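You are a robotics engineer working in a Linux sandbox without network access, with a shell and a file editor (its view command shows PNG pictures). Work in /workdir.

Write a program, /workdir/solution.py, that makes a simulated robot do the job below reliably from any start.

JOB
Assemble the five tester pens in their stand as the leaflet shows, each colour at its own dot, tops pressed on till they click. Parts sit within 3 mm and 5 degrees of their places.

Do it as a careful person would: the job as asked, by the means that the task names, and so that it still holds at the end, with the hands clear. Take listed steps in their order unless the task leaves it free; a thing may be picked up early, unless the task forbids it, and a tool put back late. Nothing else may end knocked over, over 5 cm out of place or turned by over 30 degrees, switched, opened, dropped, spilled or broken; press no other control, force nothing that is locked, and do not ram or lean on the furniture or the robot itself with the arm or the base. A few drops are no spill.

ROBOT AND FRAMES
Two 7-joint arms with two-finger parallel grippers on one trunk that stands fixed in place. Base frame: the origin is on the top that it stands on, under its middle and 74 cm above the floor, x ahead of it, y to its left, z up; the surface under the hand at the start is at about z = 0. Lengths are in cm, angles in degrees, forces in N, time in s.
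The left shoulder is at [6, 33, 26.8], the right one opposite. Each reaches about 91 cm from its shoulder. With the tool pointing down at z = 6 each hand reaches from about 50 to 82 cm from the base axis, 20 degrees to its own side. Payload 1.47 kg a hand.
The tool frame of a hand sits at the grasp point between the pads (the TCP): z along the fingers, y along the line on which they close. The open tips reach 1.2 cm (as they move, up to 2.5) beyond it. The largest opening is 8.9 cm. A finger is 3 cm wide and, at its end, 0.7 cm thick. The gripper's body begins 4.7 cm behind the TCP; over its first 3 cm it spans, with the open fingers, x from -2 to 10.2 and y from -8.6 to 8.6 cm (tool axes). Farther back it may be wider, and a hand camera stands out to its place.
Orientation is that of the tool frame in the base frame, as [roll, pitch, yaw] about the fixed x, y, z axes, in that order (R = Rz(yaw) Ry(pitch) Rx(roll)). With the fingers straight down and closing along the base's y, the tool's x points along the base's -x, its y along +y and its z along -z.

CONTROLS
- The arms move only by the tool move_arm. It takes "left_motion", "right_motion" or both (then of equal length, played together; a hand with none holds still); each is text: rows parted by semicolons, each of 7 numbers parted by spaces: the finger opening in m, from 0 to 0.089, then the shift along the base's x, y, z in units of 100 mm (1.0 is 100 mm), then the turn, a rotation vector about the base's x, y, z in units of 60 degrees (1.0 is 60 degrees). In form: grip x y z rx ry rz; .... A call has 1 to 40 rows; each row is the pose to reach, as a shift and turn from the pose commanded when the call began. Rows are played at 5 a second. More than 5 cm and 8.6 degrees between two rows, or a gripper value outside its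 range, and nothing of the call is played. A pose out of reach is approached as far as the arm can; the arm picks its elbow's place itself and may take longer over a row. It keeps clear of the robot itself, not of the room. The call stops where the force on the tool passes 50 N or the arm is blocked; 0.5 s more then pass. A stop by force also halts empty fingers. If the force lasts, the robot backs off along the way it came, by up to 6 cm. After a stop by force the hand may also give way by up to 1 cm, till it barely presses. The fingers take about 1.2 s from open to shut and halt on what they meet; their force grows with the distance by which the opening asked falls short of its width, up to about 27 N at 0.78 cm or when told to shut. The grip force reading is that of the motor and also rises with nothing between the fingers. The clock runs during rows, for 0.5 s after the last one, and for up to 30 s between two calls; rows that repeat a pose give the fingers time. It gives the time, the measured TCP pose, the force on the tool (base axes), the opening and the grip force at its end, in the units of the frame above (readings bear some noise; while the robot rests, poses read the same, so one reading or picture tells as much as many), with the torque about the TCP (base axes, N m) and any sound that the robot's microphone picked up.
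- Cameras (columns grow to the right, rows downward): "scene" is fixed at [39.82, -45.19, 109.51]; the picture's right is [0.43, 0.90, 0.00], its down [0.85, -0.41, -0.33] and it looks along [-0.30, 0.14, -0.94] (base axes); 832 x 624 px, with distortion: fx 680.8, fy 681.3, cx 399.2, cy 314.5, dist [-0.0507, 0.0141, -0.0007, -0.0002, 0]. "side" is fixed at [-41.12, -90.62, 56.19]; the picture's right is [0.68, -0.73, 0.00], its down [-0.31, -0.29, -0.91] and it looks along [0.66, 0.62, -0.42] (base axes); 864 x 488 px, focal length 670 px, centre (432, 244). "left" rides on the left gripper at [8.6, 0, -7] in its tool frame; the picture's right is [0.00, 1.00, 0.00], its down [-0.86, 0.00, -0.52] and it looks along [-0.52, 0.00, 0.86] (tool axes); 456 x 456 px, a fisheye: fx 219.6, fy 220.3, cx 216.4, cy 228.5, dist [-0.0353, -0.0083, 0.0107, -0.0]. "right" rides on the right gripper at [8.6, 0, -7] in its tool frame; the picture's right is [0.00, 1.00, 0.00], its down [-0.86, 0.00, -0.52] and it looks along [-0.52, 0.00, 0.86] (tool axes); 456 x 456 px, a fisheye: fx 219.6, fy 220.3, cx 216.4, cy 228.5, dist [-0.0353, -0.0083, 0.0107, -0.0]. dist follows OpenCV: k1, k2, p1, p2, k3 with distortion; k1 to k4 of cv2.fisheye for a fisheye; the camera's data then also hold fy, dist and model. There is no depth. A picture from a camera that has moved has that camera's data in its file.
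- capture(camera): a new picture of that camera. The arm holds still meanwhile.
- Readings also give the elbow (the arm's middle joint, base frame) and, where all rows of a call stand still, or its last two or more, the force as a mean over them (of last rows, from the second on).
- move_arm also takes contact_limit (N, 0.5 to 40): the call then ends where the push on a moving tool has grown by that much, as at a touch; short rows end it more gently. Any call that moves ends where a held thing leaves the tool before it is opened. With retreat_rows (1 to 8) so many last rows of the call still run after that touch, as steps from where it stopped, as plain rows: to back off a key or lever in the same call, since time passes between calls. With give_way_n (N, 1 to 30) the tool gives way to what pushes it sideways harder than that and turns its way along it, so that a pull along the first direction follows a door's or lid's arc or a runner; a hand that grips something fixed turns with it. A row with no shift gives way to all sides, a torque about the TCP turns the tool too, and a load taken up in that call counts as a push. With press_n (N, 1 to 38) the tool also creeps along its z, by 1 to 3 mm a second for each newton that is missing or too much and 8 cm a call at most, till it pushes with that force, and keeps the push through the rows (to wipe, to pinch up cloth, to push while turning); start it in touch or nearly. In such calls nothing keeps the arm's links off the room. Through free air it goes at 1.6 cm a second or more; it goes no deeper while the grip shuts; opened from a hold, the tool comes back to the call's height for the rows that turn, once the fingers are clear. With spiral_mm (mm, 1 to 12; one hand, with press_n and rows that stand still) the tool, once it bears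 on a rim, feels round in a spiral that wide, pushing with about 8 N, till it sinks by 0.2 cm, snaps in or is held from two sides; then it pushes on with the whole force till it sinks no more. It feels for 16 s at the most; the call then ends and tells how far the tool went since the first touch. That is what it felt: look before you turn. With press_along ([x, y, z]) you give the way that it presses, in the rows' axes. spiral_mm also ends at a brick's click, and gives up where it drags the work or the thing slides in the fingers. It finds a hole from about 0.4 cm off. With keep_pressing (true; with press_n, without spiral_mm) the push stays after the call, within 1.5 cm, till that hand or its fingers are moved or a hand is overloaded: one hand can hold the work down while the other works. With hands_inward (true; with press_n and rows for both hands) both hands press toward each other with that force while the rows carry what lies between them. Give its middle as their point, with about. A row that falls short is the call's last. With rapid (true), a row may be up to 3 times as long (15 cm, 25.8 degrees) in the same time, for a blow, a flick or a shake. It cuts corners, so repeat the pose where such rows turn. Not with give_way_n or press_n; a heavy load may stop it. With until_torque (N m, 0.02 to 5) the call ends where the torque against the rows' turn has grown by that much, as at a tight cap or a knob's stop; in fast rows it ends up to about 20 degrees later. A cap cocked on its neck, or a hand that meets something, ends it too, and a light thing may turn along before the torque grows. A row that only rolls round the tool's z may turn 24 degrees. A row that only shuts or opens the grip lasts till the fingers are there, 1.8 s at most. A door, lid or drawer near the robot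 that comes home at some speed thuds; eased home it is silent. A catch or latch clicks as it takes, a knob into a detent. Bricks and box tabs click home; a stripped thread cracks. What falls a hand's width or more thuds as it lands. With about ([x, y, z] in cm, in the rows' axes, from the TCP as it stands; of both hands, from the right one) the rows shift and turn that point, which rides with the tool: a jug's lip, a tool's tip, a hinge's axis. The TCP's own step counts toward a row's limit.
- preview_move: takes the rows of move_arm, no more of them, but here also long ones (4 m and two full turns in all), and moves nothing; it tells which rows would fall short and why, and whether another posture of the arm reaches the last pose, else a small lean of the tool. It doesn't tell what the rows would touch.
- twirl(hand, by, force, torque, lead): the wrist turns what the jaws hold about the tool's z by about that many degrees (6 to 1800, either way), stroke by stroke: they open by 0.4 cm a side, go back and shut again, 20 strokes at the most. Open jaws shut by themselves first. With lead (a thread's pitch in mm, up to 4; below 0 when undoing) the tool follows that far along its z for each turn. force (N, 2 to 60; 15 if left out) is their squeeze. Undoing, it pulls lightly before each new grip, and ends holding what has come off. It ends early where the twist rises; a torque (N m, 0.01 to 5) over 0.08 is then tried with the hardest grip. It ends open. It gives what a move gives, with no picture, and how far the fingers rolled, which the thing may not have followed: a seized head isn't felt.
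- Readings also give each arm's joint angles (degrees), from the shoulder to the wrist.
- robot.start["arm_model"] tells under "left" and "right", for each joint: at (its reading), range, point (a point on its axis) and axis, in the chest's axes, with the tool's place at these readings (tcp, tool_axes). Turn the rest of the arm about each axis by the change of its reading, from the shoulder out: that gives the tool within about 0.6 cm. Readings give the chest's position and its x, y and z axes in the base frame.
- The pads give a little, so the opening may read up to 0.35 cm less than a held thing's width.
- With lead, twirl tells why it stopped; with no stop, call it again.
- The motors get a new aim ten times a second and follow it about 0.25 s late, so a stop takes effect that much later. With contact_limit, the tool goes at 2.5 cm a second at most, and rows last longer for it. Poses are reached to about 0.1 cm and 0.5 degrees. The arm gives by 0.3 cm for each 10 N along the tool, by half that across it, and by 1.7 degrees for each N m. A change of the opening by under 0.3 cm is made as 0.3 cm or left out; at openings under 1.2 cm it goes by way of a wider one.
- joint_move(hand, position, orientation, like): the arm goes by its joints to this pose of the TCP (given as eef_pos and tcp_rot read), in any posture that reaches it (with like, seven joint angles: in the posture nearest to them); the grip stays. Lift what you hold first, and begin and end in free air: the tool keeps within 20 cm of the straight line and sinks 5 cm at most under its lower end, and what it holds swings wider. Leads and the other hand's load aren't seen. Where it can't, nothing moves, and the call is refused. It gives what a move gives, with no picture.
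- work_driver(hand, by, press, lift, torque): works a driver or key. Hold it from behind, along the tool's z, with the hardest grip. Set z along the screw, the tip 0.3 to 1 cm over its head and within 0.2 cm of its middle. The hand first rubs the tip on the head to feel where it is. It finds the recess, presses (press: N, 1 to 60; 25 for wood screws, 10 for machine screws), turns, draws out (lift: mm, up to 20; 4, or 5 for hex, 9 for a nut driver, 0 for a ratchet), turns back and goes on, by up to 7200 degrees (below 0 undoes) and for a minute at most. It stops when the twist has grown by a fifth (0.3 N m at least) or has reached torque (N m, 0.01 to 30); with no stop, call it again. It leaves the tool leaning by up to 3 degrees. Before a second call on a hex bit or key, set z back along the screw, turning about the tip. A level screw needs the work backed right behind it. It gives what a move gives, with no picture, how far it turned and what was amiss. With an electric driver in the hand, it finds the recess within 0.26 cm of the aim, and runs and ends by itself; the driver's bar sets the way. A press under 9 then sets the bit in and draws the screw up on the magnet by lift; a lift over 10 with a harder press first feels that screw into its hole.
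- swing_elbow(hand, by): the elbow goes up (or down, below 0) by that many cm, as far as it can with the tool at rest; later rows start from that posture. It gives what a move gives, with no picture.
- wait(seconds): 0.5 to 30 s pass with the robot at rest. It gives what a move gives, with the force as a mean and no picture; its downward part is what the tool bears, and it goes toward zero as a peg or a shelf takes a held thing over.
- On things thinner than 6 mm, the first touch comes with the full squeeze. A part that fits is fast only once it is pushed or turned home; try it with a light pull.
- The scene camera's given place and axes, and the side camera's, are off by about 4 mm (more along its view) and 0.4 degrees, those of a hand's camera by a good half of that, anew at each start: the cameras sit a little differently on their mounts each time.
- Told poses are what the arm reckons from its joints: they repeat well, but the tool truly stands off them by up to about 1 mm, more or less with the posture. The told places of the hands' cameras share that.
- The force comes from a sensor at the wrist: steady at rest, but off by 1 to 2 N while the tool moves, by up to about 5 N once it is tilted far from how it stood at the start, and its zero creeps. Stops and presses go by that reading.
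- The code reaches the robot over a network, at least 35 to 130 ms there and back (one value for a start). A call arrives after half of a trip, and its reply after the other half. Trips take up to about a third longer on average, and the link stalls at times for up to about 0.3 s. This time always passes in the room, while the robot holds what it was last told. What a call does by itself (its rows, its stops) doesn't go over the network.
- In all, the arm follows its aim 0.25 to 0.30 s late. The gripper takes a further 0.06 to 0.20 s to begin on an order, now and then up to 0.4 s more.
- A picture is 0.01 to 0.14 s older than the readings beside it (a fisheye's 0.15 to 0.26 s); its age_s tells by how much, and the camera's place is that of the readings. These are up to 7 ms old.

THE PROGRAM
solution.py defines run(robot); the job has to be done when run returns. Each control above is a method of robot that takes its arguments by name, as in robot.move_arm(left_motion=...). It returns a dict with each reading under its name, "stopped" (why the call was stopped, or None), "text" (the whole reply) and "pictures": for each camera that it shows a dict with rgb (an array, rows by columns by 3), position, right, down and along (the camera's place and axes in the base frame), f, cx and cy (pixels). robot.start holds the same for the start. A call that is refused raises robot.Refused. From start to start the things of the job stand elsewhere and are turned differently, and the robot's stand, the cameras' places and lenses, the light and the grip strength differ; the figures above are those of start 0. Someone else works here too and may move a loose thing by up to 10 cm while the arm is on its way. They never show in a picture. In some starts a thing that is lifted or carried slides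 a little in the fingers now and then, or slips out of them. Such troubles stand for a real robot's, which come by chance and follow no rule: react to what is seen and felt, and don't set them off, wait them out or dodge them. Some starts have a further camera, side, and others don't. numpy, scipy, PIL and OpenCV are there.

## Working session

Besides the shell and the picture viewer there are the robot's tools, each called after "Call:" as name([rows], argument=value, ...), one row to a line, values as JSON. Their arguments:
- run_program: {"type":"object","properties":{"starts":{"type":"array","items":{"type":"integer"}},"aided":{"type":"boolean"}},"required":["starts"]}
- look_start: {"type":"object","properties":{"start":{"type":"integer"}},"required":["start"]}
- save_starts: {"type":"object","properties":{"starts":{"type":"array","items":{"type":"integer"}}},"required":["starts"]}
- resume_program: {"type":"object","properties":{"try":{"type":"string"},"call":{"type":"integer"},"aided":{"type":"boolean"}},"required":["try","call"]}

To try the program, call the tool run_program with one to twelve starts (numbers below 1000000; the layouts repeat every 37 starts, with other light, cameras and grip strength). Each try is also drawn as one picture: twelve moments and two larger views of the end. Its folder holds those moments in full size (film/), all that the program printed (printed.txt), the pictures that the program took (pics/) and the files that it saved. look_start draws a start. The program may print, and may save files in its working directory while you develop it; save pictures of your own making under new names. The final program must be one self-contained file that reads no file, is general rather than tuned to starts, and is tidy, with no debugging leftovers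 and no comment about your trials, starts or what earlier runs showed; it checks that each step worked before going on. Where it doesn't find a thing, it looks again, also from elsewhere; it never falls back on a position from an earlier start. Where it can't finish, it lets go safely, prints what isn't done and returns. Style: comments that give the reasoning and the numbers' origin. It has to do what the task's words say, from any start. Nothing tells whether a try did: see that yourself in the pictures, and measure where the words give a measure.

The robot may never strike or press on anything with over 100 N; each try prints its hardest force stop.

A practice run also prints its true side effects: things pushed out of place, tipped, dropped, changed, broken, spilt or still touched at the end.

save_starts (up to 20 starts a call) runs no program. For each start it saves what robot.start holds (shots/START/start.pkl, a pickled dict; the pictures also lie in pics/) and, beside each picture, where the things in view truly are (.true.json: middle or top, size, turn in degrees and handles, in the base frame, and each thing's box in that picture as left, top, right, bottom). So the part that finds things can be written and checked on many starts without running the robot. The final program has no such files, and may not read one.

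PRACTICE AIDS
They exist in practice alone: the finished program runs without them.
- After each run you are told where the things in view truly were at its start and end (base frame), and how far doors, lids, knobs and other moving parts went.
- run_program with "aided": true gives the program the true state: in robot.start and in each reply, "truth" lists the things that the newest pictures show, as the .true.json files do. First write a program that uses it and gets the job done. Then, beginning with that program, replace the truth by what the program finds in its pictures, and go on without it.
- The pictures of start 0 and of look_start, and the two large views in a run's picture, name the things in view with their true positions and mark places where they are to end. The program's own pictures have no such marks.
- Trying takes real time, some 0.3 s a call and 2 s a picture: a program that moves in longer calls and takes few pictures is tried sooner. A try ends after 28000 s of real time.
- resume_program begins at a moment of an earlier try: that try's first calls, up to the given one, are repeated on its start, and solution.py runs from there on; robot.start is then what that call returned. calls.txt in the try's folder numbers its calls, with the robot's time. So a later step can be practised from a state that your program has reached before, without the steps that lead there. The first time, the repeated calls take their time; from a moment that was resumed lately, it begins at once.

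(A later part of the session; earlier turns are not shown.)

```bash
cd /workdir; cat src/00_head.py src/10_geometry.py src/20_body.py src/30_motion.py
```

```text
"""Assembles five tester pens in their stand: all barrels, then all refills, then all tops, each colour at its dot.

Everything is found with the hand cameras, which are first calibrated on the stand's holes and dots; parts are matched
as coloured cylinders. Models of the arms and fingers give each part a hold from which the same hand can stand it in
its place, and one that lies in a corner is first lifted or pushed into the open. Openings are found by feel, tops are
pressed until their click is heard, and the pens are then looked over and stood straight. After a step that fails the
hands are cleared, the part is looked for again and another hold is tried.

Lengths are in cm, angles in degrees and forces in N, in the base frame unless said otherwise.
"""
import collections
import functools
import itertools

import cv2
import numpy as np
from scipy import ndimage
from scipy.optimize import least_squares
from scipy.spatial.transform import Rotation
# ---------------------------------------------------------------- geometry

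UP = np.array([0.0, 0.0, 1.0])


def unit(v):
    v = np.asarray(v, float)
    return v / np.maximum(np.linalg.norm(v, axis=-1, keepdims=True), 1e-12)


def turn(axis, degrees):
    return Rotation.from_rotvec(unit(axis) * np.radians(degrees)).as_matrix()


def heading(degrees):
    return np.stack(np.broadcast_arrays(np.cos(np.radians(degrees)), np.sin(np.radians(degrees)), 0.0), -1)


def bearing(v):
    return np.degrees(np.arctan2(v[1], v[0]))


def tool_axes(z, x):
    """The tool's orientation with the fingers along z and the camera's side toward x."""
    z = unit(z)
    x = unit(np.asarray(x, float) - z * np.dot(x, z))
    return np.column_stack([x, np.cross(z, x), z])


def angle_between(Ra, Rb):
    return np.degrees(Rotation.from_matrix(Ra @ Rb.T).magnitude())


class Box:
    def __init__(self, centre, axes, size):
        self.centre, self.axes, self.half = np.asarray(centre, float), axes, np.asarray(size, float) / 2
        self.bound = np.linalg.norm(self.half)

    def distance(self, points):
        d = np.abs((points - self.centre) @ self.axes) - self.half
        outside = np.maximum(d, 0)
        return np.sqrt(np.einsum('...i,...i', outside, outside)) + np.minimum(d.max(-1), 0)

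    def hides(self, points, eye):
        """Whether the box lies between the eye and each point."""
        start, ray = (eye - self.centre) @ self.axes, (points - eye) @ self.axes + 1e-9
        a, b = (-self.half - start) / ray, (self.half - start) / ray
        enters, leaves = np.minimum(a, b).max(-1), np.maximum(a, b).min(-1)
        return (enters < leaves) & (enters < 1) & (leaves > 0)


class Rod:
    """A cylinder with flat ends from a to b."""

    def __init__(self, a, b, radius):
        a, b = np.asarray(a, float), np.asarray(b, float)
        self.centre, self.axis, self.radius = (a + b) / 2, unit(b - a), radius
        self.half = np.linalg.norm(b - a) / 2
        self.bound = self.half + radius

    def distance(self, points):
        d = points - self.centre
        s = d @ self.axis
        across = np.sqrt(np.maximum(np.einsum('...i,...i', d, d) - s * s, 0)) - self.radius
        along = np.abs(s) - self.half
        return np.hypot(np.maximum(across, 0), np.maximum(along, 0)) + np.minimum(np.maximum(across, along), 0)

    def hides(self, points, eye):
        axes = tool_axes(self.axis, eye - self.centre)
        return Box(self.centre, axes, 2 * np.array([self.radius, self.radius, self.half])).hides(points, eye)


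class Place:
    """A level frame."""

    def __init__(self, origin, yaw):
        self.origin, self.yaw, self.axes = np.asarray(origin, float), yaw, turn(UP, yaw)

    def at(self, points):
        return self.origin + points @ self.axes.T

    def box(self, centre, size):
        return Box(self.at(centre), self.axes, size)

    def moved(self, change):
        return Place(self.origin + change[:3], self.yaw + change[3])

    def grid(self, half_x, half_y, pitch):
        x, y = (np.arange(-round(half / pitch), round(half / pitch) + 1) * pitch for half in (half_x, half_y))
        return self.at(np.stack(np.broadcast_arrays(x[:, None], y, 0), -1))


def ramp(x, low, high):
    return np.clip((x - low) / (high - low), 0, 1)


def clearance(solids, points, radii):
    """The least gap between the solids and each set of balls (sets x balls x 3)."""
    gap = np.full(points.shape[:-1], 99.0)
    for solid in solids:
        gap = np.minimum(gap, solid.distance(points))
    return (gap - radii).min(-1)
# ---------------------------------------------------------------- the robot's body

# Balls that cover the right arm, fitted to its outline in the cameras; the left arm is its mirror image.
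# Each row: link, place from the shoulder with all joints at zero, radius.
ARM_BALLS = np.array([
    (0, 0, 0, -24, 5.5), (0, 0, 0, -18, 4.8), (0, 0, 0, -12, 5.0),
    (1, 0, 0, -6, 5.2), (1, 0, -2.5, 0, 5.5), (1, 0, 3, 0, 5.5),
    (2, 0, 7.5, 0, 5.2), (2, 0, 7.5, 6, 4.8), (2, 0, 3.5, 12, 5.2), (2, 0, -2, 12, 5.2), (2, 0, 0, 17, 5.0),
    (3, 0, 0, 22, 5.0), (3, 5.25, 2.5, 29.3, 5.0), (3, 5.25, -2.5, 29.3, 5.0),
    (4, 5.25, -7, 29.3, 4.6), (4, 2, -7.5, 34, 4.2), (4, -2.5, -7, 38, 4.5), (4, -2.5, 0, 38, 4.8),
    (4, -2.5, 0, 44, 4.6),
    (5, -2.5, 0, 49, 4.6), (5, -2.5, -4, 54, 3.6), (5, -2.5, -7, 58.5, 3.2), (5, -2.5, -6.5, 63.55, 4.2),
    (6, -2.5, -1, 63.55, 4.4), (6, -2.5, 4, 63.55, 4.4), (6, -10.1, 0, 61, 4.5), (6, -10.1, 0, 67, 4.3),
    (7, -10.1, 0, 72, 4.2)])
# The gripper's housing, its connector box, and the camera on its bracket (tool frame: x, y, z, radius).
PALM_BALLS = np.array([
    (0, 0, -6.7, 2.3), (0, 3.2, -6.7, 2.3), (0, -3.2, -6.7, 2.3), (0, 2.3, -10, 3.4), (0, -2.3, -10, 3.4),
    (0, 0, -13.5, 4.3), (-4.2, 1, -10, 2.3), (-4.2, -1, -10, 2.3), (6, 0, -11.3, 1.3), (9.3, 0, -8.2, 2.6)])
# One finger: x, distance outward from its pad, z from its tip, radius. It is 0.7 cm thick at the tip and
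# 1.35 cm from 1.2 cm back. Bare points let the corners come within a millimetre of the work.
FINGER_POINTS = np.array(
    [(x, out, z, 0) for x in np.linspace(-1.5, 1.5, 7) for z, thick in ((0, 0.7), (-0.6, 0.85)) for out in (0, thick)]
    + [(x, out, z, 0) for x in np.linspace(-1.5, 1.5, 5) for out in (0, 1.35) for z in (-1.2, -2.1, -3.0, -3.9)])
KNUCKLE_BALLS = np.array([(0.5, 0.9, -5.0, 1.05), (-0.5, 0.9, -5.0, 1.05), (0, 2.6, -5.6, 1.2), (0, 3.9, -6.8, 1.4)])
FINGER_BALLS = np.array([(x, 0.55, z, 0.95) for x in (-0.8, 0.8) for z in (-0.7, -2.1, -3.5)])
# The camera mast between the arms, with the bracket at its foot and the head on top.
MAST = [Box([1, 0, 6.5], np.eye(3), [19, 11, 13]), Rod([0, 0, 10], [-20, 0, 75], 2.5),
        Box([-14, 0, 78], np.eye(3), [16, 24, 14])]
# The room that the robot itself keeps free of its grippers around each arm's foot (from preview_move).
FEET = [Rod([6, y, -20], [6, y, top], radius) for y in (-33, 33) for top, radius in ((9.5, 8.0), (25, 7.2))]
CAMERA_PLACE, WIDEST = np.array([8.6, 0.0, -7.0]), 8.9


def finger_reach(opening):
    """How far the tips stand beyond the TCP: they swing on 5.5 cm links, from 2.5 cm to 1.2 cm when open."""
    return np.sqrt(5.5 ** 2 - (opening / 2 - 0.9) ** 2) - 3.0


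def both_fingers(shape, opening):
    """The points of both fingers in the tool frame, for one opening or for each of several."""
    one = shape + np.stack(np.broadcast_arrays(0, opening / 2, finger_reach(opening), 0), -1)[..., None, :]
    return np.concatenate([one, one * [1, -1, 1, 1]], -2)


def hand_balls(opening):
    return np.vstack([PALM_BALLS, both_fingers(np.vstack([KNUCKLE_BALLS, FINGER_BALLS]), opening)])


def placed(points, positions, orientations):
    """Points of the tool frame in the base frame, for each of several tool poses."""
    return points[..., :3] @ np.swapaxes(orientations, -1, -2) + positions[..., None, :]


class Arm:
    """Kinematics of one arm, for many postures at once (rows of seven joint angles)."""

    def __init__(self, model, chest):
        R, t, points, axes = np.eye(3), np.zeros(3), [], []
        for axis, point, at in zip(model['axis'], model['point'], model['at']):
            points.append(R @ point + t)
            axes.append(R @ unit(axis))
            back = turn(axis, -at)
            R, t = R @ back, t + R @ (point - back @ point)
        self.points, self.axes = np.array(points) + chest, np.array(axes)
        self.tcp = R @ model['tcp'] + t + chest
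        self.tool = Rotation.from_matrix(R @ np.transpose(model['tool_axes'])).as_matrix()
        self.low, self.high = np.transpose(model['range'])
        self.cross = np.array([np.cross(np.eye(3), axis) for axis in self.axes])
        self.mirror = np.sign(self.axes[0, 2])
        self.link = ARM_BALLS[:, 0].astype(int)
        self.balls = self.points[0] + ARM_BALLS[:, 1:4] * [1, self.mirror, 1]

    def frames(self, q):
        q = np.radians(np.atleast_2d(q))[..., None, None]
        steps = np.eye(3) + np.sin(q) * self.cross + (1 - np.cos(q)) * (self.cross @ self.cross)
        R, t = np.empty((len(q), 8, 3, 3)), np.zeros((len(q), 8, 3))
        R[:, 0] = np.eye(3)
        for i, point in enumerate(self.points):
            R[:, i + 1] = R[:, i] @ steps[:, i]
            t[:, i + 1] = t[:, i] + R[:, i] @ point - R[:, i + 1] @ point
        return R, t

    def pose(self, q):
        R, t = self.frames(q)
        return R[:, 7] @ self.tcp + t[:, 7], R[:, 7] @ self.tool

    def jacobian(self, q):
        """Also the pose. A radian of turn is weighed as 20 cm, the length of the hand."""
        R, t = self.frames(q)
        position = R[:, 7] @ self.tcp + t[:, 7]
        axes = np.einsum('nkij,kj->nki', R[:, :7], self.axes)
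        points = np.einsum('nkij,kj->nki', R[:, :7], self.points) + t[:, :7]
        J = np.concatenate([np.cross(axes, position[:, None] - points), 20 * axes], 2)
        return J, position, R[:, 7] @ self.tool

    def solve(self, positions, orientations, q, steps=30):
        """Damped least squares from the postures q. Gives the postures and which of them reach their pose."""
        q = np.array(np.atleast_2d(q), float)
        for _ in range(steps):
            J, position, R = self.jacobian(q)
            twist = Rotation.from_matrix(orientations @ np.swapaxes(R, 1, 2)).as_rotvec()
            error = np.hstack([positions - position, 20 * twist])
            if np.abs(error).max() < 0.01:
                break
            step = np.degrees(J @ np.linalg.solve(np.swapaxes(J, 1, 2) @ J + np.eye(6), error[..., None]))[..., 0]
            step *= np.minimum(1, 25 / np.maximum(np.abs(step).max(1), 1e-9))[:, None]
            q = np.clip(q + step, self.low, self.high)
        return q, np.linalg.norm(error, axis=1) < 0.06

    def slack(self, q):
        """Degrees left to the nearest joint limit."""
        return np.minimum(q - self.low, self.high - q).min(-1)

    def agility(self, q):
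        """The least speed of the tool per joint speed (cm a radian); it goes to zero at a singular posture."""
        J = self.jacobian(q)[0]
        return np.sqrt(np.maximum(np.linalg.eigvalsh(np.swapaxes(J, 1, 2) @ J)[:, 0], 0))

    def body(self, q, on_tool):
        """Centres and radii of the arm's balls, followed by those that ride on the tool."""
        R, t = self.frames(q)
        arm = np.einsum('nkij,kj->nki', R[:, self.link], self.balls) + t[:, self.link]
        tool = placed(on_tool, R[:, 7] @ self.tcp + t[:, 7], R[:, 7] @ self.tool)
        return np.concatenate([arm, tool], 1), np.concatenate([ARM_BALLS[:, 4], on_tool[:, 3]])

    def own_gap(self, centres, radii):
        """The least gap between links of this arm that can fold against each other, beyond what the robot itself
        insists on: 0.7 cm at the hand and 2.2 cm at the forearm."""
        link = np.concatenate([self.link, np.full(len(radii) - len(self.link), 8)])
        i, j = np.nonzero((link[:, None] <= 2) & (link >= 5) | (link[:, None] <= 4) & (link == 8))
        least = radii[i] + radii[j] + np.where(link[j] == 8, 0.7, 2.2)
        return (np.linalg.norm(centres[:, i] - centres[:, j], axis=-1) - least).min(-1)
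# ---------------------------------------------------------------- moving

class Trouble(Exception):
    """A step did not work out; the caller may look again and retry."""


class Balls:
    def __init__(self, centres, radii):
        self.centres, self.radii = centres, radii

    def distance(self, points):
        squared = (np.einsum('...i,...i', points, points)[..., None] - 2 * points @ self.centres.T
                   + np.einsum('ki,ki->k', self.centres, self.centres))
        return (np.sqrt(np.maximum(squared, 0)) - self.radii).min(-1)


def apart(a, b):
    """How far postures differ, in degrees weighed by how much of the arm each joint moves."""
    return np.linalg.norm((a - b) * [1.5, 1.5, 1, 1.2, 0.6, 0.6, 0.4], axis=-1)


def passable(a, b, fit):
    return fit(np.linspace(a, b, int(apart(a, b) / 2) + 3)[1:-1]).all()


def join_postures(start, goal, fit, random):
    """A chain of postures with only fit ones between them, or None. Two trees grow from the ends in turn, toward
    each other and toward chance postures ever farther from the straight way."""
    trees = [[start]], [[goal]]
    for growth in range(160):
        tree, other = trees[growth % 2], trees[1 - growth % 2]
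        noise = random.normal(0, min(15 + 2 * growth, 90), (12, 7)) * random.uniform(0.2, 1, (12, 1))
        chance = start + random.uniform(-0.3, 1.3, (12, 1)).clip(0, 1) * (goal - start) + noise
        aims = np.vstack([chain[-1] for chain in other[-6:]] + [chance])
        tips = np.array([chain[-1] for chain in tree])
        nearest = apart(aims[:, None], tips).argmin(1)
        shares = np.minimum(np.arange(2, 50, 2) / (apart(aims, tips[nearest])[:, None] + 1e-9), 1)
        ways = tips[nearest, None] + shares[..., None] * (aims - tips[nearest])[:, None]
        clear = np.cumprod(fit(ways.reshape(-1, 7)).reshape(shares.shape), 1).sum(1)
        for k, met in enumerate(other[-6:]):
            if clear[k] == shares.shape[1] and shares[k, -1] == 1:
                return (tree[nearest[k]] + met[::-1])[::1 - growth % 2 * 2]
        tree += [tree[nearest[k]] + [ways[k, clear[k] - 2]] for k in np.nonzero(clear > 2)[0][::-1]]
    return None


def shortened(chain, fit, random):
    """Cuts the chain's corners wherever that is clear, and then leaves out the postures that aren't needed."""
    for _ in range(40):
        i, j = np.sort(random.integers(1, len(chain), 2))
        a, b = (chain[k] + random.random() * (chain[k - 1] - chain[k]) for k in (i, j))
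        if i < j and passable(a, b, fit):
            chain = chain[:i] + [a, b] + chain[j:]
    kept = [0]
    while kept[-1] < len(chain) - 1:
        kept.append(next(k for k in range(len(chain) - 1, 0, -1)
                         if k == kept[-1] + 1 or passable(chain[kept[-1]], chain[k], fit)))
    return [chain[k] for k in kept]


class Hand:
    """One arm with its gripper and camera. `readings` is shared by both hands; `held` is the part in the fingers,
    in the tool frame."""

    # Resting posture: drawn back over its own foot with the hand 65 cm up, above the other arm's work.
    REST = np.array([15.0, -45.0, 0.0, 105.0, 0.0, 40.0, 0.0])

    def __init__(self, robot, side, readings):
        self.robot, self.side, self.readings = robot, side, readings
        self.arm = Arm(robot.start['arm_model'][side], np.array(robot.start['chest position']))
        self.opening = min(readings[side + '_width'], WIDEST)
        self.held, self.grip, self.other = None, 0, None
        self.mount, self.white = np.zeros(6), np.ones(3)
        self.random, self.heard = np.random.default_rng(0), ''

    position = property(lambda self: np.array(self.readings[self.side + '_eef_pos']))
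    R = property(lambda self: Rotation.from_euler('xyz', self.readings[self.side + '_tcp_rot'], True).as_matrix())
    q = property(lambda self: np.array(self.readings[self.side + '_joint angles']))
    width = property(lambda self: self.readings[self.side + '_width'])
    parked = property(lambda self: np.abs(self.q - self.REST).max() < 12)
    load = property(lambda self: self.held.in_room(self.position, self.R))

    def shape(self):
        """Balls that cover the gripper and what it carries."""
        return np.vstack([hand_balls(max(self.opening, self.width))] + ([self.held.balls()] if self.held else []))

    def as_solid(self, q):
        centres, radii = self.arm.body(q, hand_balls(self.opening))
        return Balls(centres[0], radii)

    def gaps(self, q, on_tool, solids, other_q=None):
        """The least gap to the things around, the mast, the other arm and itself, for each posture. The robot
        halts some way off its own body, so those gaps count as less."""
        centres, radii = self.arm.body(q, on_tool)
        other = self.other.as_solid(self.other.q if other_q is None else other_q)
        free = np.count_nonzero(self.arm.link <= 1)
        around, body = (clearance(these, centres[:, free:], radii[free:]) for these in (solids, MAST + [other]))
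        return np.min([around, body - 1.5, self.arm.own_gap(centres, radii)], 0)

    def shift(self, shift, twist=np.zeros(3), step=2.5, rest=1, **options):
        """Goes straight by `shift` in rows of `step` cm (6 degrees at most) and stands for `rest` rows."""
        count = int(np.clip(np.ceil(max(np.linalg.norm(shift) / step, np.linalg.norm(twist) / 6)), 1, 40 - rest))
        shares = np.minimum(np.arange(1, count + rest + 1) / count, 1)
        rows = '; '.join(' '.join('%.5f' % v for v in [self.opening / 100, *(shift * s / 10), *(twist * s / 60)])
                         for s in shares)
        try:
            reply = self.robot.move_arm(**{self.side + '_motion': rows}, **options)
        except self.robot.Refused as refusal:
            raise Trouble('a move was refused: %s' % refusal)
        self.readings.update(reply)
        self.heard += ' '.join(line for line in reply['text'].splitlines() if line.startswith('heard'))
        return reply

    def reach(self, position, R, **options):
        """A straight move through free air, which has to arrive."""
        twist = Rotation.from_matrix(R @ self.R.T).as_rotvec(degrees=True)
        reply = self.shift(position - self.position, twist * (np.linalg.norm(twist) > 0.3), **options)
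        if reply['stopped'] or np.linalg.norm(self.position - position) > 0.5 or angle_between(self.R, R) > 2.5:
            raise Trouble('the %s hand was stopped short' % self.side)

    def aim(self, point, target):
        """Brings a point of the tool frame to the target. Joint friction leaves each move about 0.05 cm off,
        so smaller errors are not worth a further move."""
        for _ in range(3):
            error = target - self.position - self.R @ point
            if np.linalg.norm(error[:2]) < 0.06 and abs(error[2]) < 0.15:
                break
            self.shift(error * (1 if np.linalg.norm(error) > 0.2 else 0.8), step=1.5)

    def set_opening(self, opening):
        if abs(opening - self.opening) > 0.05:
            self.opening = opening
            self.shift(np.zeros(3), rest=3)

    def look(self):
        """A picture is up to 0.26 s old, so the arm first has to stand still."""
        self.robot.wait(seconds=0.5)
        picture = self.robot.capture(camera=self.side)['pictures'][self.side]
        return View(picture, gripper_outline(self.position, self.R, self.width), self.mount, self.white)

    def route(self, goal, solids, detour):
        """Postures from here to the goal whose straight joint moves keep 2.2 cm clear, or less near an end that is
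        itself closer. They go round singular postures, where the robot refuses joint moves, and straighten the wrist
        only high above everything, as the robot may then swing into another posture than the one asked."""
        ends, shape = np.array([self.q, goal]), self.shape()
        gaps, agility = self.gaps(ends, shape, solids) - 0.3, min(3.5, 0.85 * self.arm.agility(ends).min())
        bend = min(18, 0.85 * np.abs(ends[:, 5]).min())

        def fit(q):
            need, (x, _, z) = np.minimum(2.2, (gaps + 0.02 * apart(q[:, None], ends)).min(1)), self.arm.pose(q)[0].T
            return ((self.gaps(q, shape, solids) > need) & (self.arm.agility(q) > agility) & (self.arm.slack(q) > -0.5)
                    & (x > -15) & ((z > 32) | (np.abs(q[:, 5]) > bend)))

        if not detour and passable(*ends, fit):
            return list(ends)
        chain = join_postures(*ends, fit, self.random)
        if chain is None:
            raise Trouble('no free way for the %s arm' % self.side)
        return chain if detour else shortened(chain, fit, self.random)

    def travel(self, goal, solids):
        """Moves by the joints along a planned route, in legs so short that the arm takes them straight.
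        Where a leg is refused or ends in another posture, a new route with shorter legs is planned from there."""
        for attempt, longest in enumerate((45, 25, 15, 15, 45)):
            nodes = self.route(goal, solids, detour=attempt > 1)
            legs = [a + share * (b - a) for a, b in zip(nodes, nodes[1:]) for share in np.linspace(
                0, 1, 1 + int(np.ceil(np.abs((b - a) * [1, 1, 1, 1, 0.8, 0.8, 0.5]).max() / longest - 0.01)))[1:]]
            if all(self.joint_step(q) for q in legs):
                return
        raise Trouble('the %s arm did not arrive' % self.side)

    def joint_step(self, q):
        position, R = (v[0] for v in self.arm.pose(q))
        try:
            reply = self.robot.joint_move(hand=self.side, position=position.tolist(), like=q.tolist(),
                                          orientation=Rotation.from_matrix(R).as_euler('xyz', True).tolist())
        except self.robot.Refused:
            return False
        self.readings.update(reply)
        if reply['stopped']:
            raise Trouble('the %s arm was stopped on its way' % self.side)
        return np.abs(self.q - q).max() < 20

    def postures(self, stations, R, on_tool, solids, seeds):
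        """Postures for several tool poses, each to be taken through its stations (poses x stations x 3).

        Gives for each pose and seed the posture at the first station and a cost (inf where it won't do).
        Room to the joint limits matters: near one the controller throws the elbow about to get further.
        A wrist bent backward is slow to get into and out of.
        """
        arm, count = self.arm, len(R)
        stations, R = np.repeat(stations, seeds, 0), np.repeat(R, seeds, 0)
        wrist = stations[:, -1] - 25 * R[:, :, 2] - arm.points[0]
        toward = arm.mirror * np.degrees(np.arctan2(wrist[:, 1], wrist[:, 0]))
        q = self.random.normal([0, -10, 0, 125, 0, 60, 0], [30, 20, 0, 15, 60, 35, 110], (len(R), 7))
        q[:, 2] = -q[:, 0]
        q[:, 0] += toward
        q[::seeds] = self.q
        q, cost = np.clip(q, arm.low + 10, arm.high - 10), np.zeros(len(R))
        live = np.arange(len(R))
        for k in range(stations.shape[1] - 1, -1, -1):
            last = k == stations.shape[1] - 1
            found, reached = arm.solve(stations[live, k], R[live], q[live], 30 if last else 8)
            good = reached & (arm.slack(found) > 4) & (last | (np.abs(found - q[live]).max(1) < 35))
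            live, found = live[good], found[good]
            if not len(live):
                break
            gap, agility = self.gaps(found, on_tool, solids, self.REST), arm.agility(found)
            strain = (np.maximum(0, 1 - arm.slack(found) / 25) ** 2 * 3 + np.maximum(0, 1 - gap / 5) ** 2 * 3
                      + np.maximum(0, 1 - agility / 8) ** 2 * 3 + np.maximum(0, np.abs(found[:, 1]) - 60) / 60
                      + 0.7 * (found[:, 5] < 0))
            q[live], cost[live] = found, np.maximum(cost[live], strain)
            live = live[(gap > 0.8) & (agility > 3)]
            if not len(live):
                break
        result = np.full(len(R), np.inf)
        result[live] = cost[live]
        return q.reshape(count, seeds, 7), result.reshape(count, seeds)
```

```bash
cd /workdir; cat src/40_parts.py src/45_kit.py src/50_holds.py
```

```text
# ---------------------------------------------------------------- the parts

COLOURS = ('black', 'blue', 'red', 'green', 'orange')
# Each part as cylinders (from, to, radius) along its axis, counted from the end that points down in the pen.
# The last one is white or clear, the others have the pen's colour. All sizes are measured in rectified pictures.
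SHAPES = {'barrel': ((0, 1.0, 0.35), (1.0, 2.0, 0.48), (2.0, 5.7, 0.62), (5.7, 11.8, 0.58)),
          'refill': ((0.6, 9.0, 0.23), (9.0, 10.5, 0.3)),
          'top': ((0, 0.8, 0.4), (0.8, 2.8, 0.65), (2.8, 3.6, 0.43))}


class Part:
    def __init__(self, kind, colour, tip, axis):
        self.kind, self.colour, self.tip, self.axis = kind, colour, np.asarray(tip, float), unit(axis)
        self.length, self.radius = SHAPES[kind][-1][1], max(r for _, _, r in SHAPES[kind])

    key = property(lambda self: (self.kind, self.colour))
    name = property(lambda self: '%s %s' % (self.colour, self.kind))
    centre = property(lambda self: self.at(self.length / 2))
    upright = property(lambda self: self.axis[2] > 0.9)

    def at(self, along):
        return self.tip + np.multiply.outer(along, self.axis)

    def placed(self, tip, axis):
        return Part(self.kind, self.colour, tip, axis)

    def in_tool(self, position, R):
        return self.placed((self.tip - position) @ R, self.axis @ R)

    def in_room(self, position, R):
        return self.placed(position + R @ self.tip, R @ self.axis)

    def moved(self, change, pivot, axes=np.eye(3)):
        """Shifted, and turned about the pivot, by six figures (cm and degrees) in the given axes."""
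        R = Rotation.from_rotvec(axes @ change[3:], degrees=True).as_matrix()
        return self.placed(pivot + R @ (self.tip - pivot) + axes @ change[:3], R @ self.axis)

    def solids(self):
        return [Rod(self.at(a), self.at(b), r) for a, b, r in SHAPES[self.kind]]

    def outline(self):
        """Points round a lying part as it is seen from above, counted from its middle."""
        aside = unit(np.cross(UP, self.axis))
        return np.array([self.at(s) + k * r * aside for a, b, r in SHAPES[self.kind] for s in np.linspace(a, b, 5)
                         for k in (-1, 1)]) - self.centre

    def balls(self):
        along = np.linspace(0.3, self.length - 0.3, int(self.length) + 2)
        return np.column_stack([self.at(along), np.full(len(along), self.radius + 0.1)])
# ---------------------------------------------------------------- the kit

# The stand, from the middle of its top: five holes and, 2.8 cm beside them, five coloured dots.
ROW = np.arange(2, -3, -1) * 4.2
HOLES, DOTS = (np.array([(x, y, 0) for y in ROW]) for x in (0.8, -2.0))
DISCS, DISC_RADIUS = np.vstack([HOLES, DOTS]), 0.67
STAND = np.array([7.0, 23.0, 5.0])
# The board, from the middle of its top, with the wooden pieces on it (middle, size): the tops' rack, the refills'
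# block and the barrels' two rails.
BOARD = np.array([18.0, 77.0, 0.9])
WOOD = (((-4.25, -26, 0.8), (3.5, 21, 1.6)), ((3.75, -26, 2.1), (3.5, 21, 4.2)),
        ((-3.0, 26, 0.8), (1.2, 21, 1.6)), ((3.5, 26, 0.8), (1.2, 21, 1.6)))
# Where the middle one of five parts is kept on the board: its tip and its axis.
KEPT = {'barrel': ((-5.8, 26, 1.8), (1, 0, 0)), 'refill': ((3.75, -26, 0.4), UP), 'top': ((-4.25, -26, 0.8), UP)}
# Height over the stand's top of each fitted part's tip, and of the rim that it goes through.
SEAT = {'barrel': -4.4, 'refill': -4.3, 'top': 6.6}
RIM = {'barrel': 0.0, 'refill': 7.4, 'top': 7.4}


class Surroundings:
    """What may stand around the free zones: nothing steeper than 2 in 1, nor higher than the leaflet (27 cm)."""

    def __init__(self, *zones):
        self.zones = [Rod([6, y, -200], [6, y, 200], 16) for y in (-33, 33)] + list(zones)

    def outside(self, points):
        return np.min([zone.distance(points) for zone in self.zones], 0)

    def distance(self, points):
        return np.maximum(points[..., 2] - 27, (points[..., 2] - 2 * self.outside(points)) / np.sqrt(5))

    def admit(self, point):
        """Where a part is seen lying in the open, there is room for the fingers too."""
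        if self.outside(point) > -3:
            self.zones.append(Rod(point - 200 * UP, point + 200 * UP, 4))


def wall(direction, distance):
    """Everything beyond that distance along a level direction."""
    return Box(np.multiply(direction, distance + 100), tool_axes(UP, direction), [200, 600, 600])


def room_around(board):
    """The arms stay low only over the board and toward the robot, as the leaflet stands 1.5 cm behind it and other
    work beside it. They also keep from the wall behind the table, and go 25 cm beyond its left end at the most."""
    x, y, _ = board.origin
    return [Surroundings(board.box([-39.7, 0, 0], [100, 99, 400])), wall([1, 0, 0], x + 36), wall([0, 1, 0], y + 85)]


class Kit:
    """Where the board and the stand are. `order` names the colour of each dot."""

    def __init__(self, board, stand, order):
        self.board, self.stand, self.order = board, stand, order

    table = property(lambda self: Box((self.board.origin[2] - BOARD[2] - 5) * UP, np.eye(3), [400, 400, 10]))
    plate = property(lambda self: self.board.box(-BOARD[2] / 2 * UP, BOARD))
    holder = property(lambda self: self.stand.box(-STAND[2] / 2 * UP, STAND))
    wood = property(lambda self: [self.board.box(*piece) for piece in WOOD])
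    walls = property(lambda self: [self.holder] + self.wood)
    solids = property(lambda self: [self.table, self.plate] + self.walls)

    def hole(self, colour):
        return self.stand.at(HOLES[self.order.index(colour)])

    def fitted(self, kind, colour):
        return Part(kind, colour, self.hole(colour) + SEAT[kind] * UP, UP)

    def slots(self, kind, colour):
        tip, axis = KEPT[kind]
        return [Part(kind, colour, self.board.at(np.add(tip, [0, y, 0])), self.board.axes @ axis) for y in ROW]

    def spots(self):
        """Flat places to lay a part on: on the table at the board's ends and on the robot's side, and between the
        emptied rails."""
        ends = (-11, 42.5), (-3, 42.5), (1, 46.5), (5, 42.5)
        spots = self.board.at(np.array([(x, side * y, 0) for x, y in ends for side in (-1, 1)]
                                       + [(-13.5, y, 0) for y in range(-32, 33, 16)] + [(0.25, 22, 0), (0.25, 30, 0)]))
        return spots[clearance(FEET + MAST, spots[:, None], 0) > 8]

    def floor(self, points):
        """The height of what a lying part rests on at these points; on the rails that is their notches."""
        height = np.full(points.shape[:-1], self.board.origin[2] - BOARD[2])
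        for box, notch in zip([self.plate] + self.walls, (0, 0, 0, 0, 0.4, 0.4)):
            over = (np.abs((points - box.centre) @ box.axes) < box.half)[..., :2].all(-1)
            height = np.where(over, np.maximum(height, box.centre[2] + box.half[2] - notch), height)
        return height

    def loose(self, part):
        """Whether the part lies or stands about, rather than in a hole or on a pen."""
        return not part.upright or abs(part.tip[2] - self.floor(part.tip)) < 0.2

    def lying(self, kind, colour, middle, yaw):
        """The part as it comes to rest there: at the slope that brings its middle lowest."""
        part = Part(kind, colour, middle, heading(yaw))
        along, radius = np.array([(s, r) for a, b, r in SHAPES[kind] for s in np.linspace(a + 0.15, b - 0.15, 7)]).T
        along -= part.length / 2
        slopes = np.radians(np.arange(-30, 31))[:, None]
        # A step too high to lean on is a wall, and the part's end only seems to be over it.
        floor, level = self.floor(part.at(along)), self.floor(part.tip)
        floor[floor > level + 0.3 * part.length] = level
        heights = (floor + radius * np.cos(slopes) - along * np.sin(slopes)).max(1)
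        best = np.argmin(heights + 0.02 * np.abs(slopes[:, 0]))
        axis = part.axis * np.cos(slopes[best]) + UP * np.sin(slopes[best])
        return part.placed([*middle[:2], heights[best]] - axis * part.length / 2, axis)
# ---------------------------------------------------------------- ways to hold a part

# Holds with the pads on the part's sides, from which it can be fitted. The fingers lean from square to its axis
# (0 degrees) toward its upper end (90); their leading corner lies `along` the axis and `depth` past it. A lying
# part has to be stood up, and a lean near 45 shares that quarter turn between taking and fitting.
# Each row: lean, along, depth, cost (how much less sure it is than the best).
SQUARE = {('barrel', False): ((40, 6.9, 1.1, 0), (35, 6.5, 1.0, 0.1), (30, 7.3, 1.0, 0.1), (40, 11.3, 1.2, 0.5),
                              (40, 7.0, 0.48, 2), (25, 7.4, 0.48, 2), (10, 7.7, 0.48, 2)),
          ('barrel', True): ((90, 9.6, 1.5, 0), (70, 10.0, 1.1, 0.5), (50, 10.6, 1.1, 1)),
          ('refill', False): ((30, 10.2, 0.22, 0), (22, 10.4, 0.22, 0.2), (0, 11.5, 0.22, 0)),
          ('refill', True): ((90, 9.1, 1.5, 0), (70, 9.5, 1.0, 0.7), (50, 9.9, 0.9, 1.5)),
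          ('top', False): ((30, 2.5, 0.55, 0), (38, 2.3, 0.55, 0.2), (45, 2.3, 0.55, 0.5), (22, 2.8, 0.55, 0.2),
                           (0, 3.9, 0.55, 0.3)),
          ('top', True): ((90, 1.4, 1.5, 0), (75, 1.9, 1.1, 0.5), (60, 2.4, 1.1, 1))}
# Gaps below the first figure rule a pose out; the second covers what seeing and moving are commonly off by.
LEAST_GAP, GOOD_GAP = 0.12, 0.4
# Among lying parts the fingers come down to 0.1 cm over the floor. Leaning ones need less room there.
FLOOR_GAP = 0.1
LEANS = np.outer((1, -1), (0.1, 10, 18, 25, 32, 40)).ravel()


class Hold:
    """A tool pose at a part, with the opening to come with and the one at which the fingers should meet it.
    Holds of one `style` have the part in the same place in the hand."""

    def __init__(self, part, position, R, opening, width, cost, style=None):
        self.part, self.position, self.R = part, position, R
        self.opening, self.width, self.cost, self.style = opening, width, cost, style

    held = property(lambda self: self.gripped(self.part.in_tool(self.position, self.R), self.width))

    @staticmethod
    def gripped(part, width):
        """The pads centre a part (tool frame) and, unless they hold it from end to end, turn it square to them."""
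        axis = part.axis if width > 2 else unit(part.axis * [1, 0, 1])
        return part.placed(part.centre * [1, 0, 1] - axis * part.length / 2, axis)

    def following(self, part):
        """The same hold on the part as it is seen to lie now."""
        swing = turn(UP, bearing(part.axis) - bearing(self.part.axis))
        position = part.centre + swing @ (self.position - self.part.centre)
        return Hold(part, position, swing @ self.R, self.opening, self.width, self.cost, self.style)

    def resembles(self, other):
        """Within 1.5 cm and 25 degrees."""
        return np.linalg.norm(self.position - other.position) < 1.5 and np.sum(self.R * other.R) > 2.81


def square_holds(part):
    width = 2 * part.radius
    if part.upright:
        normals = [unit(np.cross(part.axis, heading(a))) for a in range(0, 360, 15)]
    else:
        normals = [unit(UP - part.axis * part.axis[2])]
    holds = []
    for (lean, along, depth, cost), flip in itertools.product(SQUARE[part.kind, part.upright], (1, -1)):
        c, s = np.cos(np.radians(lean)), np.sin(np.radians(lean))
        for normal in normals:
            R = tool_axes(-c * normal - s * part.axis, flip * (c * part.axis - s * normal))
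            position = part.at(along) - depth * normal - R @ [1.5 * flip, 0, finger_reach(width)]
            holds.append(Hold(part, position, R, width + 1.0, width, cost, (lean, along, flip)))
    return holds


def on_corner(corner, yaw, lean, opening):
    """Tool poses with the fingers' low corners about these points, leaning by `lean` toward the heading `yaw`.
    A negative lean does the same with the hand turned half round."""
    side = np.where(np.signbit(lean), -1, 1)[:, None]
    c, s = np.cos(np.radians(lean))[:, None], np.abs(np.sin(np.radians(lean)))[:, None]
    z, x = -c * UP - s * heading(yaw), side * (c * heading(yaw) - s * UP)
    return corner - 1.5 * side * x - finger_reach(opening)[:, None] * z, np.stack([x, np.cross(z, x), z], -1)


def on_pad(along, lean, height):
    """How far inside a leaning pad's edges a point lies, at this height over its low corner and this far along
    the way it leans."""
    lean = np.radians(np.abs(lean))
    return np.minimum(along + np.minimum(height / np.tan(lean), 3 * np.cos(lean)), height * np.tan(lean) - along)


def loose_holds(part):
    """Holds that are only good for lifting a lying part out of a corner. The fingers may close at any slant to
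    its axis: it then turns between the pads until they meet its sides, or it is held from end to end."""
    yaw, lean, middle = (v.ravel() for v in np.meshgrid(np.arange(0, 360, 5), LEANS, np.arange(-3, 1, 0.1)))
    along, across = heading(yaw) @ part.outline().T + middle[:, None], heading(yaw + 90) @ part.outline().T
    slant = np.degrees(np.arcsin(np.abs(heading(yaw + 90) @ part.axis).clip(0, 1)))
    depth = part.radius - FLOOR_GAP
    inside, centred = on_pad(along, lean[:, None], depth), on_pad(middle, lean, depth)
    # Its middle should meet the pads, the more so the more it has to turn. At a steep slant both far corners must too.
    corners = np.minimum(*(np.where(v > v.max(1, keepdims=True) - 0.12, inside, -1).max(1) for v in (across, -across)))
    margin = np.where(slant > 40, np.minimum(corners, centred), centred + 0.5 - slant / 45)
    passed = on_pad(along, lean[:, None], 2 * depth) > -0.3
    low, high = np.where(passed, across, 0).min(1), np.where(passed, across, 0).max(1)
    width = np.minimum(np.where(slant > 70, high - low, 2 * part.radius), WIDEST)
    corner = part.centre + heading(yaw + 90) * (low + high)[:, None] / 2 - heading(yaw) * middle[:, None] - depth * UP
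    position, R = on_corner(corner, yaw, lean, width)
    # The pads' front edge should also be 0.4 cm past its axis, or it may be squeezed out.
    bite = depth * np.cos(np.radians(lean)) + middle * np.sin(np.radians(np.abs(lean)))
    cost = (np.abs(lean) / 40 + np.minimum(slant / 45, 0.3 + (90 - slant) / 30) + 3 * np.maximum(0, 0.9 - margin)
            + 8 * np.maximum(0, 0.42 - bite) + 4 * (margin < 0.3))
    return [Hold(part, position[k], R[k], high[k] - low[k] + 0.7, width[k], cost[k], (yaw[k] // 30, lean[k]))
            for k in np.nonzero((margin > -0.2) & (high - low + 0.7 < WIDEST))[0]]


def pad_pushes(point, way, depth):
    """Tool poses that push along the way with one finger's pad, whose low corner is `depth` under the point.
    The other finger goes ahead: beyond what is pushed or, with the hand tilted back, over it."""
    holds = []
    for (opening, tilt), side in itertools.product(((8.5, 14), (5.0, 24), (8.5, 0), (5.5, 0), (5.5, -20)), (90, -90)):
        lean, middle = (v.ravel() for v in np.meshgrid(LEANS, np.arange(-3, 1, 0.15)))
        yaw, lifted = np.full(len(lean), bearing(way) + side), turn(np.cross(way, UP), tilt)
        position, R = on_corner(unit(way) * opening / 2, yaw, lean, np.full(len(lean), opening))
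        corner = point - heading(yaw) * middle[:, None] + (0.7 * np.sin(np.radians(max(tilt, 0))) - depth) * UP
        margin = on_pad(middle, lean, depth)
        cost = np.abs(lean) / 40 + abs(tilt) / 30 + 2 * np.maximum(0, 1.2 - margin)
        holds += [Hold(None, corner[k] + lifted @ position[k], lifted @ R[k], opening, opening, cost[k],
                       (opening, tilt, side, lean[k])) for k in np.nonzero(margin > 0.2)[0]]
    return holds


def edge_pushes(point, way, depth):
    """Tool poses that push with the narrow side of the shut fingers. A part slips off that more easily than off a pad,
    but the hand is slimmer this way and can tilt aside, to pass between the pens and the leaflet."""
    holds, lean = [], np.array([0.1, -0.1, 18, -18])
    position, R = on_corner(0, np.full(4, bearing(way)), lean, np.zeros(4))
    for tilt, aside, k in itertools.product((0, 12, -12, 19, -19, 26, -26), np.arange(-2, 3) * 0.4, range(4)):
        corner = point + aside * np.cross(UP, unit(way)) + (0.7 * np.sin(np.radians(abs(tilt))) - depth) * UP
        tilted, cost = turn(way, tilt), abs(lean[k]) / 40 + abs(tilt) / 30 + 2 * abs(aside)
        holds.append(Hold(None, corner + tilted @ position[k], tilted @ R[k], 0, 0, cost, (tilt, lean[k])))
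    return holds


def gripper_gaps(positions, R, openings, widths, solids):
    """The least gap from the gripper to the solids, as it comes down from above and closes, for each pose."""
    finger = np.vstack([FINGER_POINTS, KNUCKLE_BALLS])
    tips = finger[finger[:, 2] == 0]
    palm = PALM_BALLS + [0, 0, 0, 0.4]
    gaps, live = np.full(len(R), 9.0), np.arange(len(R))
    for shape, opening, rise in ((tips, openings, 0), (tips, widths, 0), (palm, None, 0), (finger, openings, 0),
                                 (finger, widths, 0), (finger, openings, 1.5), (finger, openings, 4), (palm, None, 4)):
        if not len(live):
            break
        balls = shape if opening is None else both_fingers(shape, opening[live])
        points = placed(balls, positions[live] + rise * UP, R[live])
        middle = points.mean((0, 1))
        span = np.linalg.norm(points - middle, axis=-1).max() + balls[..., 3].max()
        near = [solid for solid in solids if solid.distance(middle) < span + 1]
        gaps[live] = np.minimum(gaps[live], clearance(near, points, balls[..., 3]))
        live = live[gaps[live] > LEAST_GAP]
    return gaps


def clear_holds(holds, solids, shifts=(0,)):
    """Those of the holds that keep clear of the solids at each of the shifts, the narrow ones at a higher cost,
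    best first."""
    if not holds:
        return []
    positions, *rest = (np.array([getattr(hold, name) for hold in holds])
                        for name in ('position', 'R', 'opening', 'width'))
    gaps = np.min([gripper_gaps(positions + shift, *rest, solids + FEET) for shift in shifts], 0)
    for hold, gap in zip(holds, gaps):
        hold.cost += 8 * max(0, GOOD_GAP - gap) + 0.5 * max(0, 1 - gap)
    return sorted((hold for hold, gap in zip(holds, gaps) if gap > LEAST_GAP), key=lambda hold: hold.cost)


def by_style(holds):
    styles = {}
    for hold in holds:
        styles.setdefault(hold.style, []).append(hold)
    return list(styles.values())


def standing_holds(held, tip, width):
    """Tool poses that stand the held part (tool frame) upright with its tip there, one for each 6 degrees."""
    part = held.placed(tip, UP)
    own = tool_axes(held.axis, [0, 1, 0])
    turns = [tool_axes(UP, heading(a)) @ own.T for a in range(0, 360, 6)]
    return [Hold(part, tip - R @ held.tip, R, width + 0.8, width, 0) for R in turns]


def lying_holds(held, R, kit, spot, width):
    """Tool poses that lay the held part flat on the spot, tilted as by R, one for each 15 degrees. A part that was
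    taken loosely may sit 1.3 cm off along its axis, so it is better if both its ends have that much room."""
    holds = []
    for yaw in range(0, 360, 15):
        part, turned = kit.lying(*held.key, spot, yaw), turn(UP, yaw - bearing(R @ held.axis)) @ R
        cost = 3 * max(0, 0.5 - clearance(kit.walls, part.at(np.array([-1.3, part.length + 1.3])), 0))
        if abs(part.axis[2]) < 0.05:
            holds.append(Hold(part, part.centre - turned @ held.centre, turned, width + 1.0, width, cost, (*spot, yaw)))
    return holds
```

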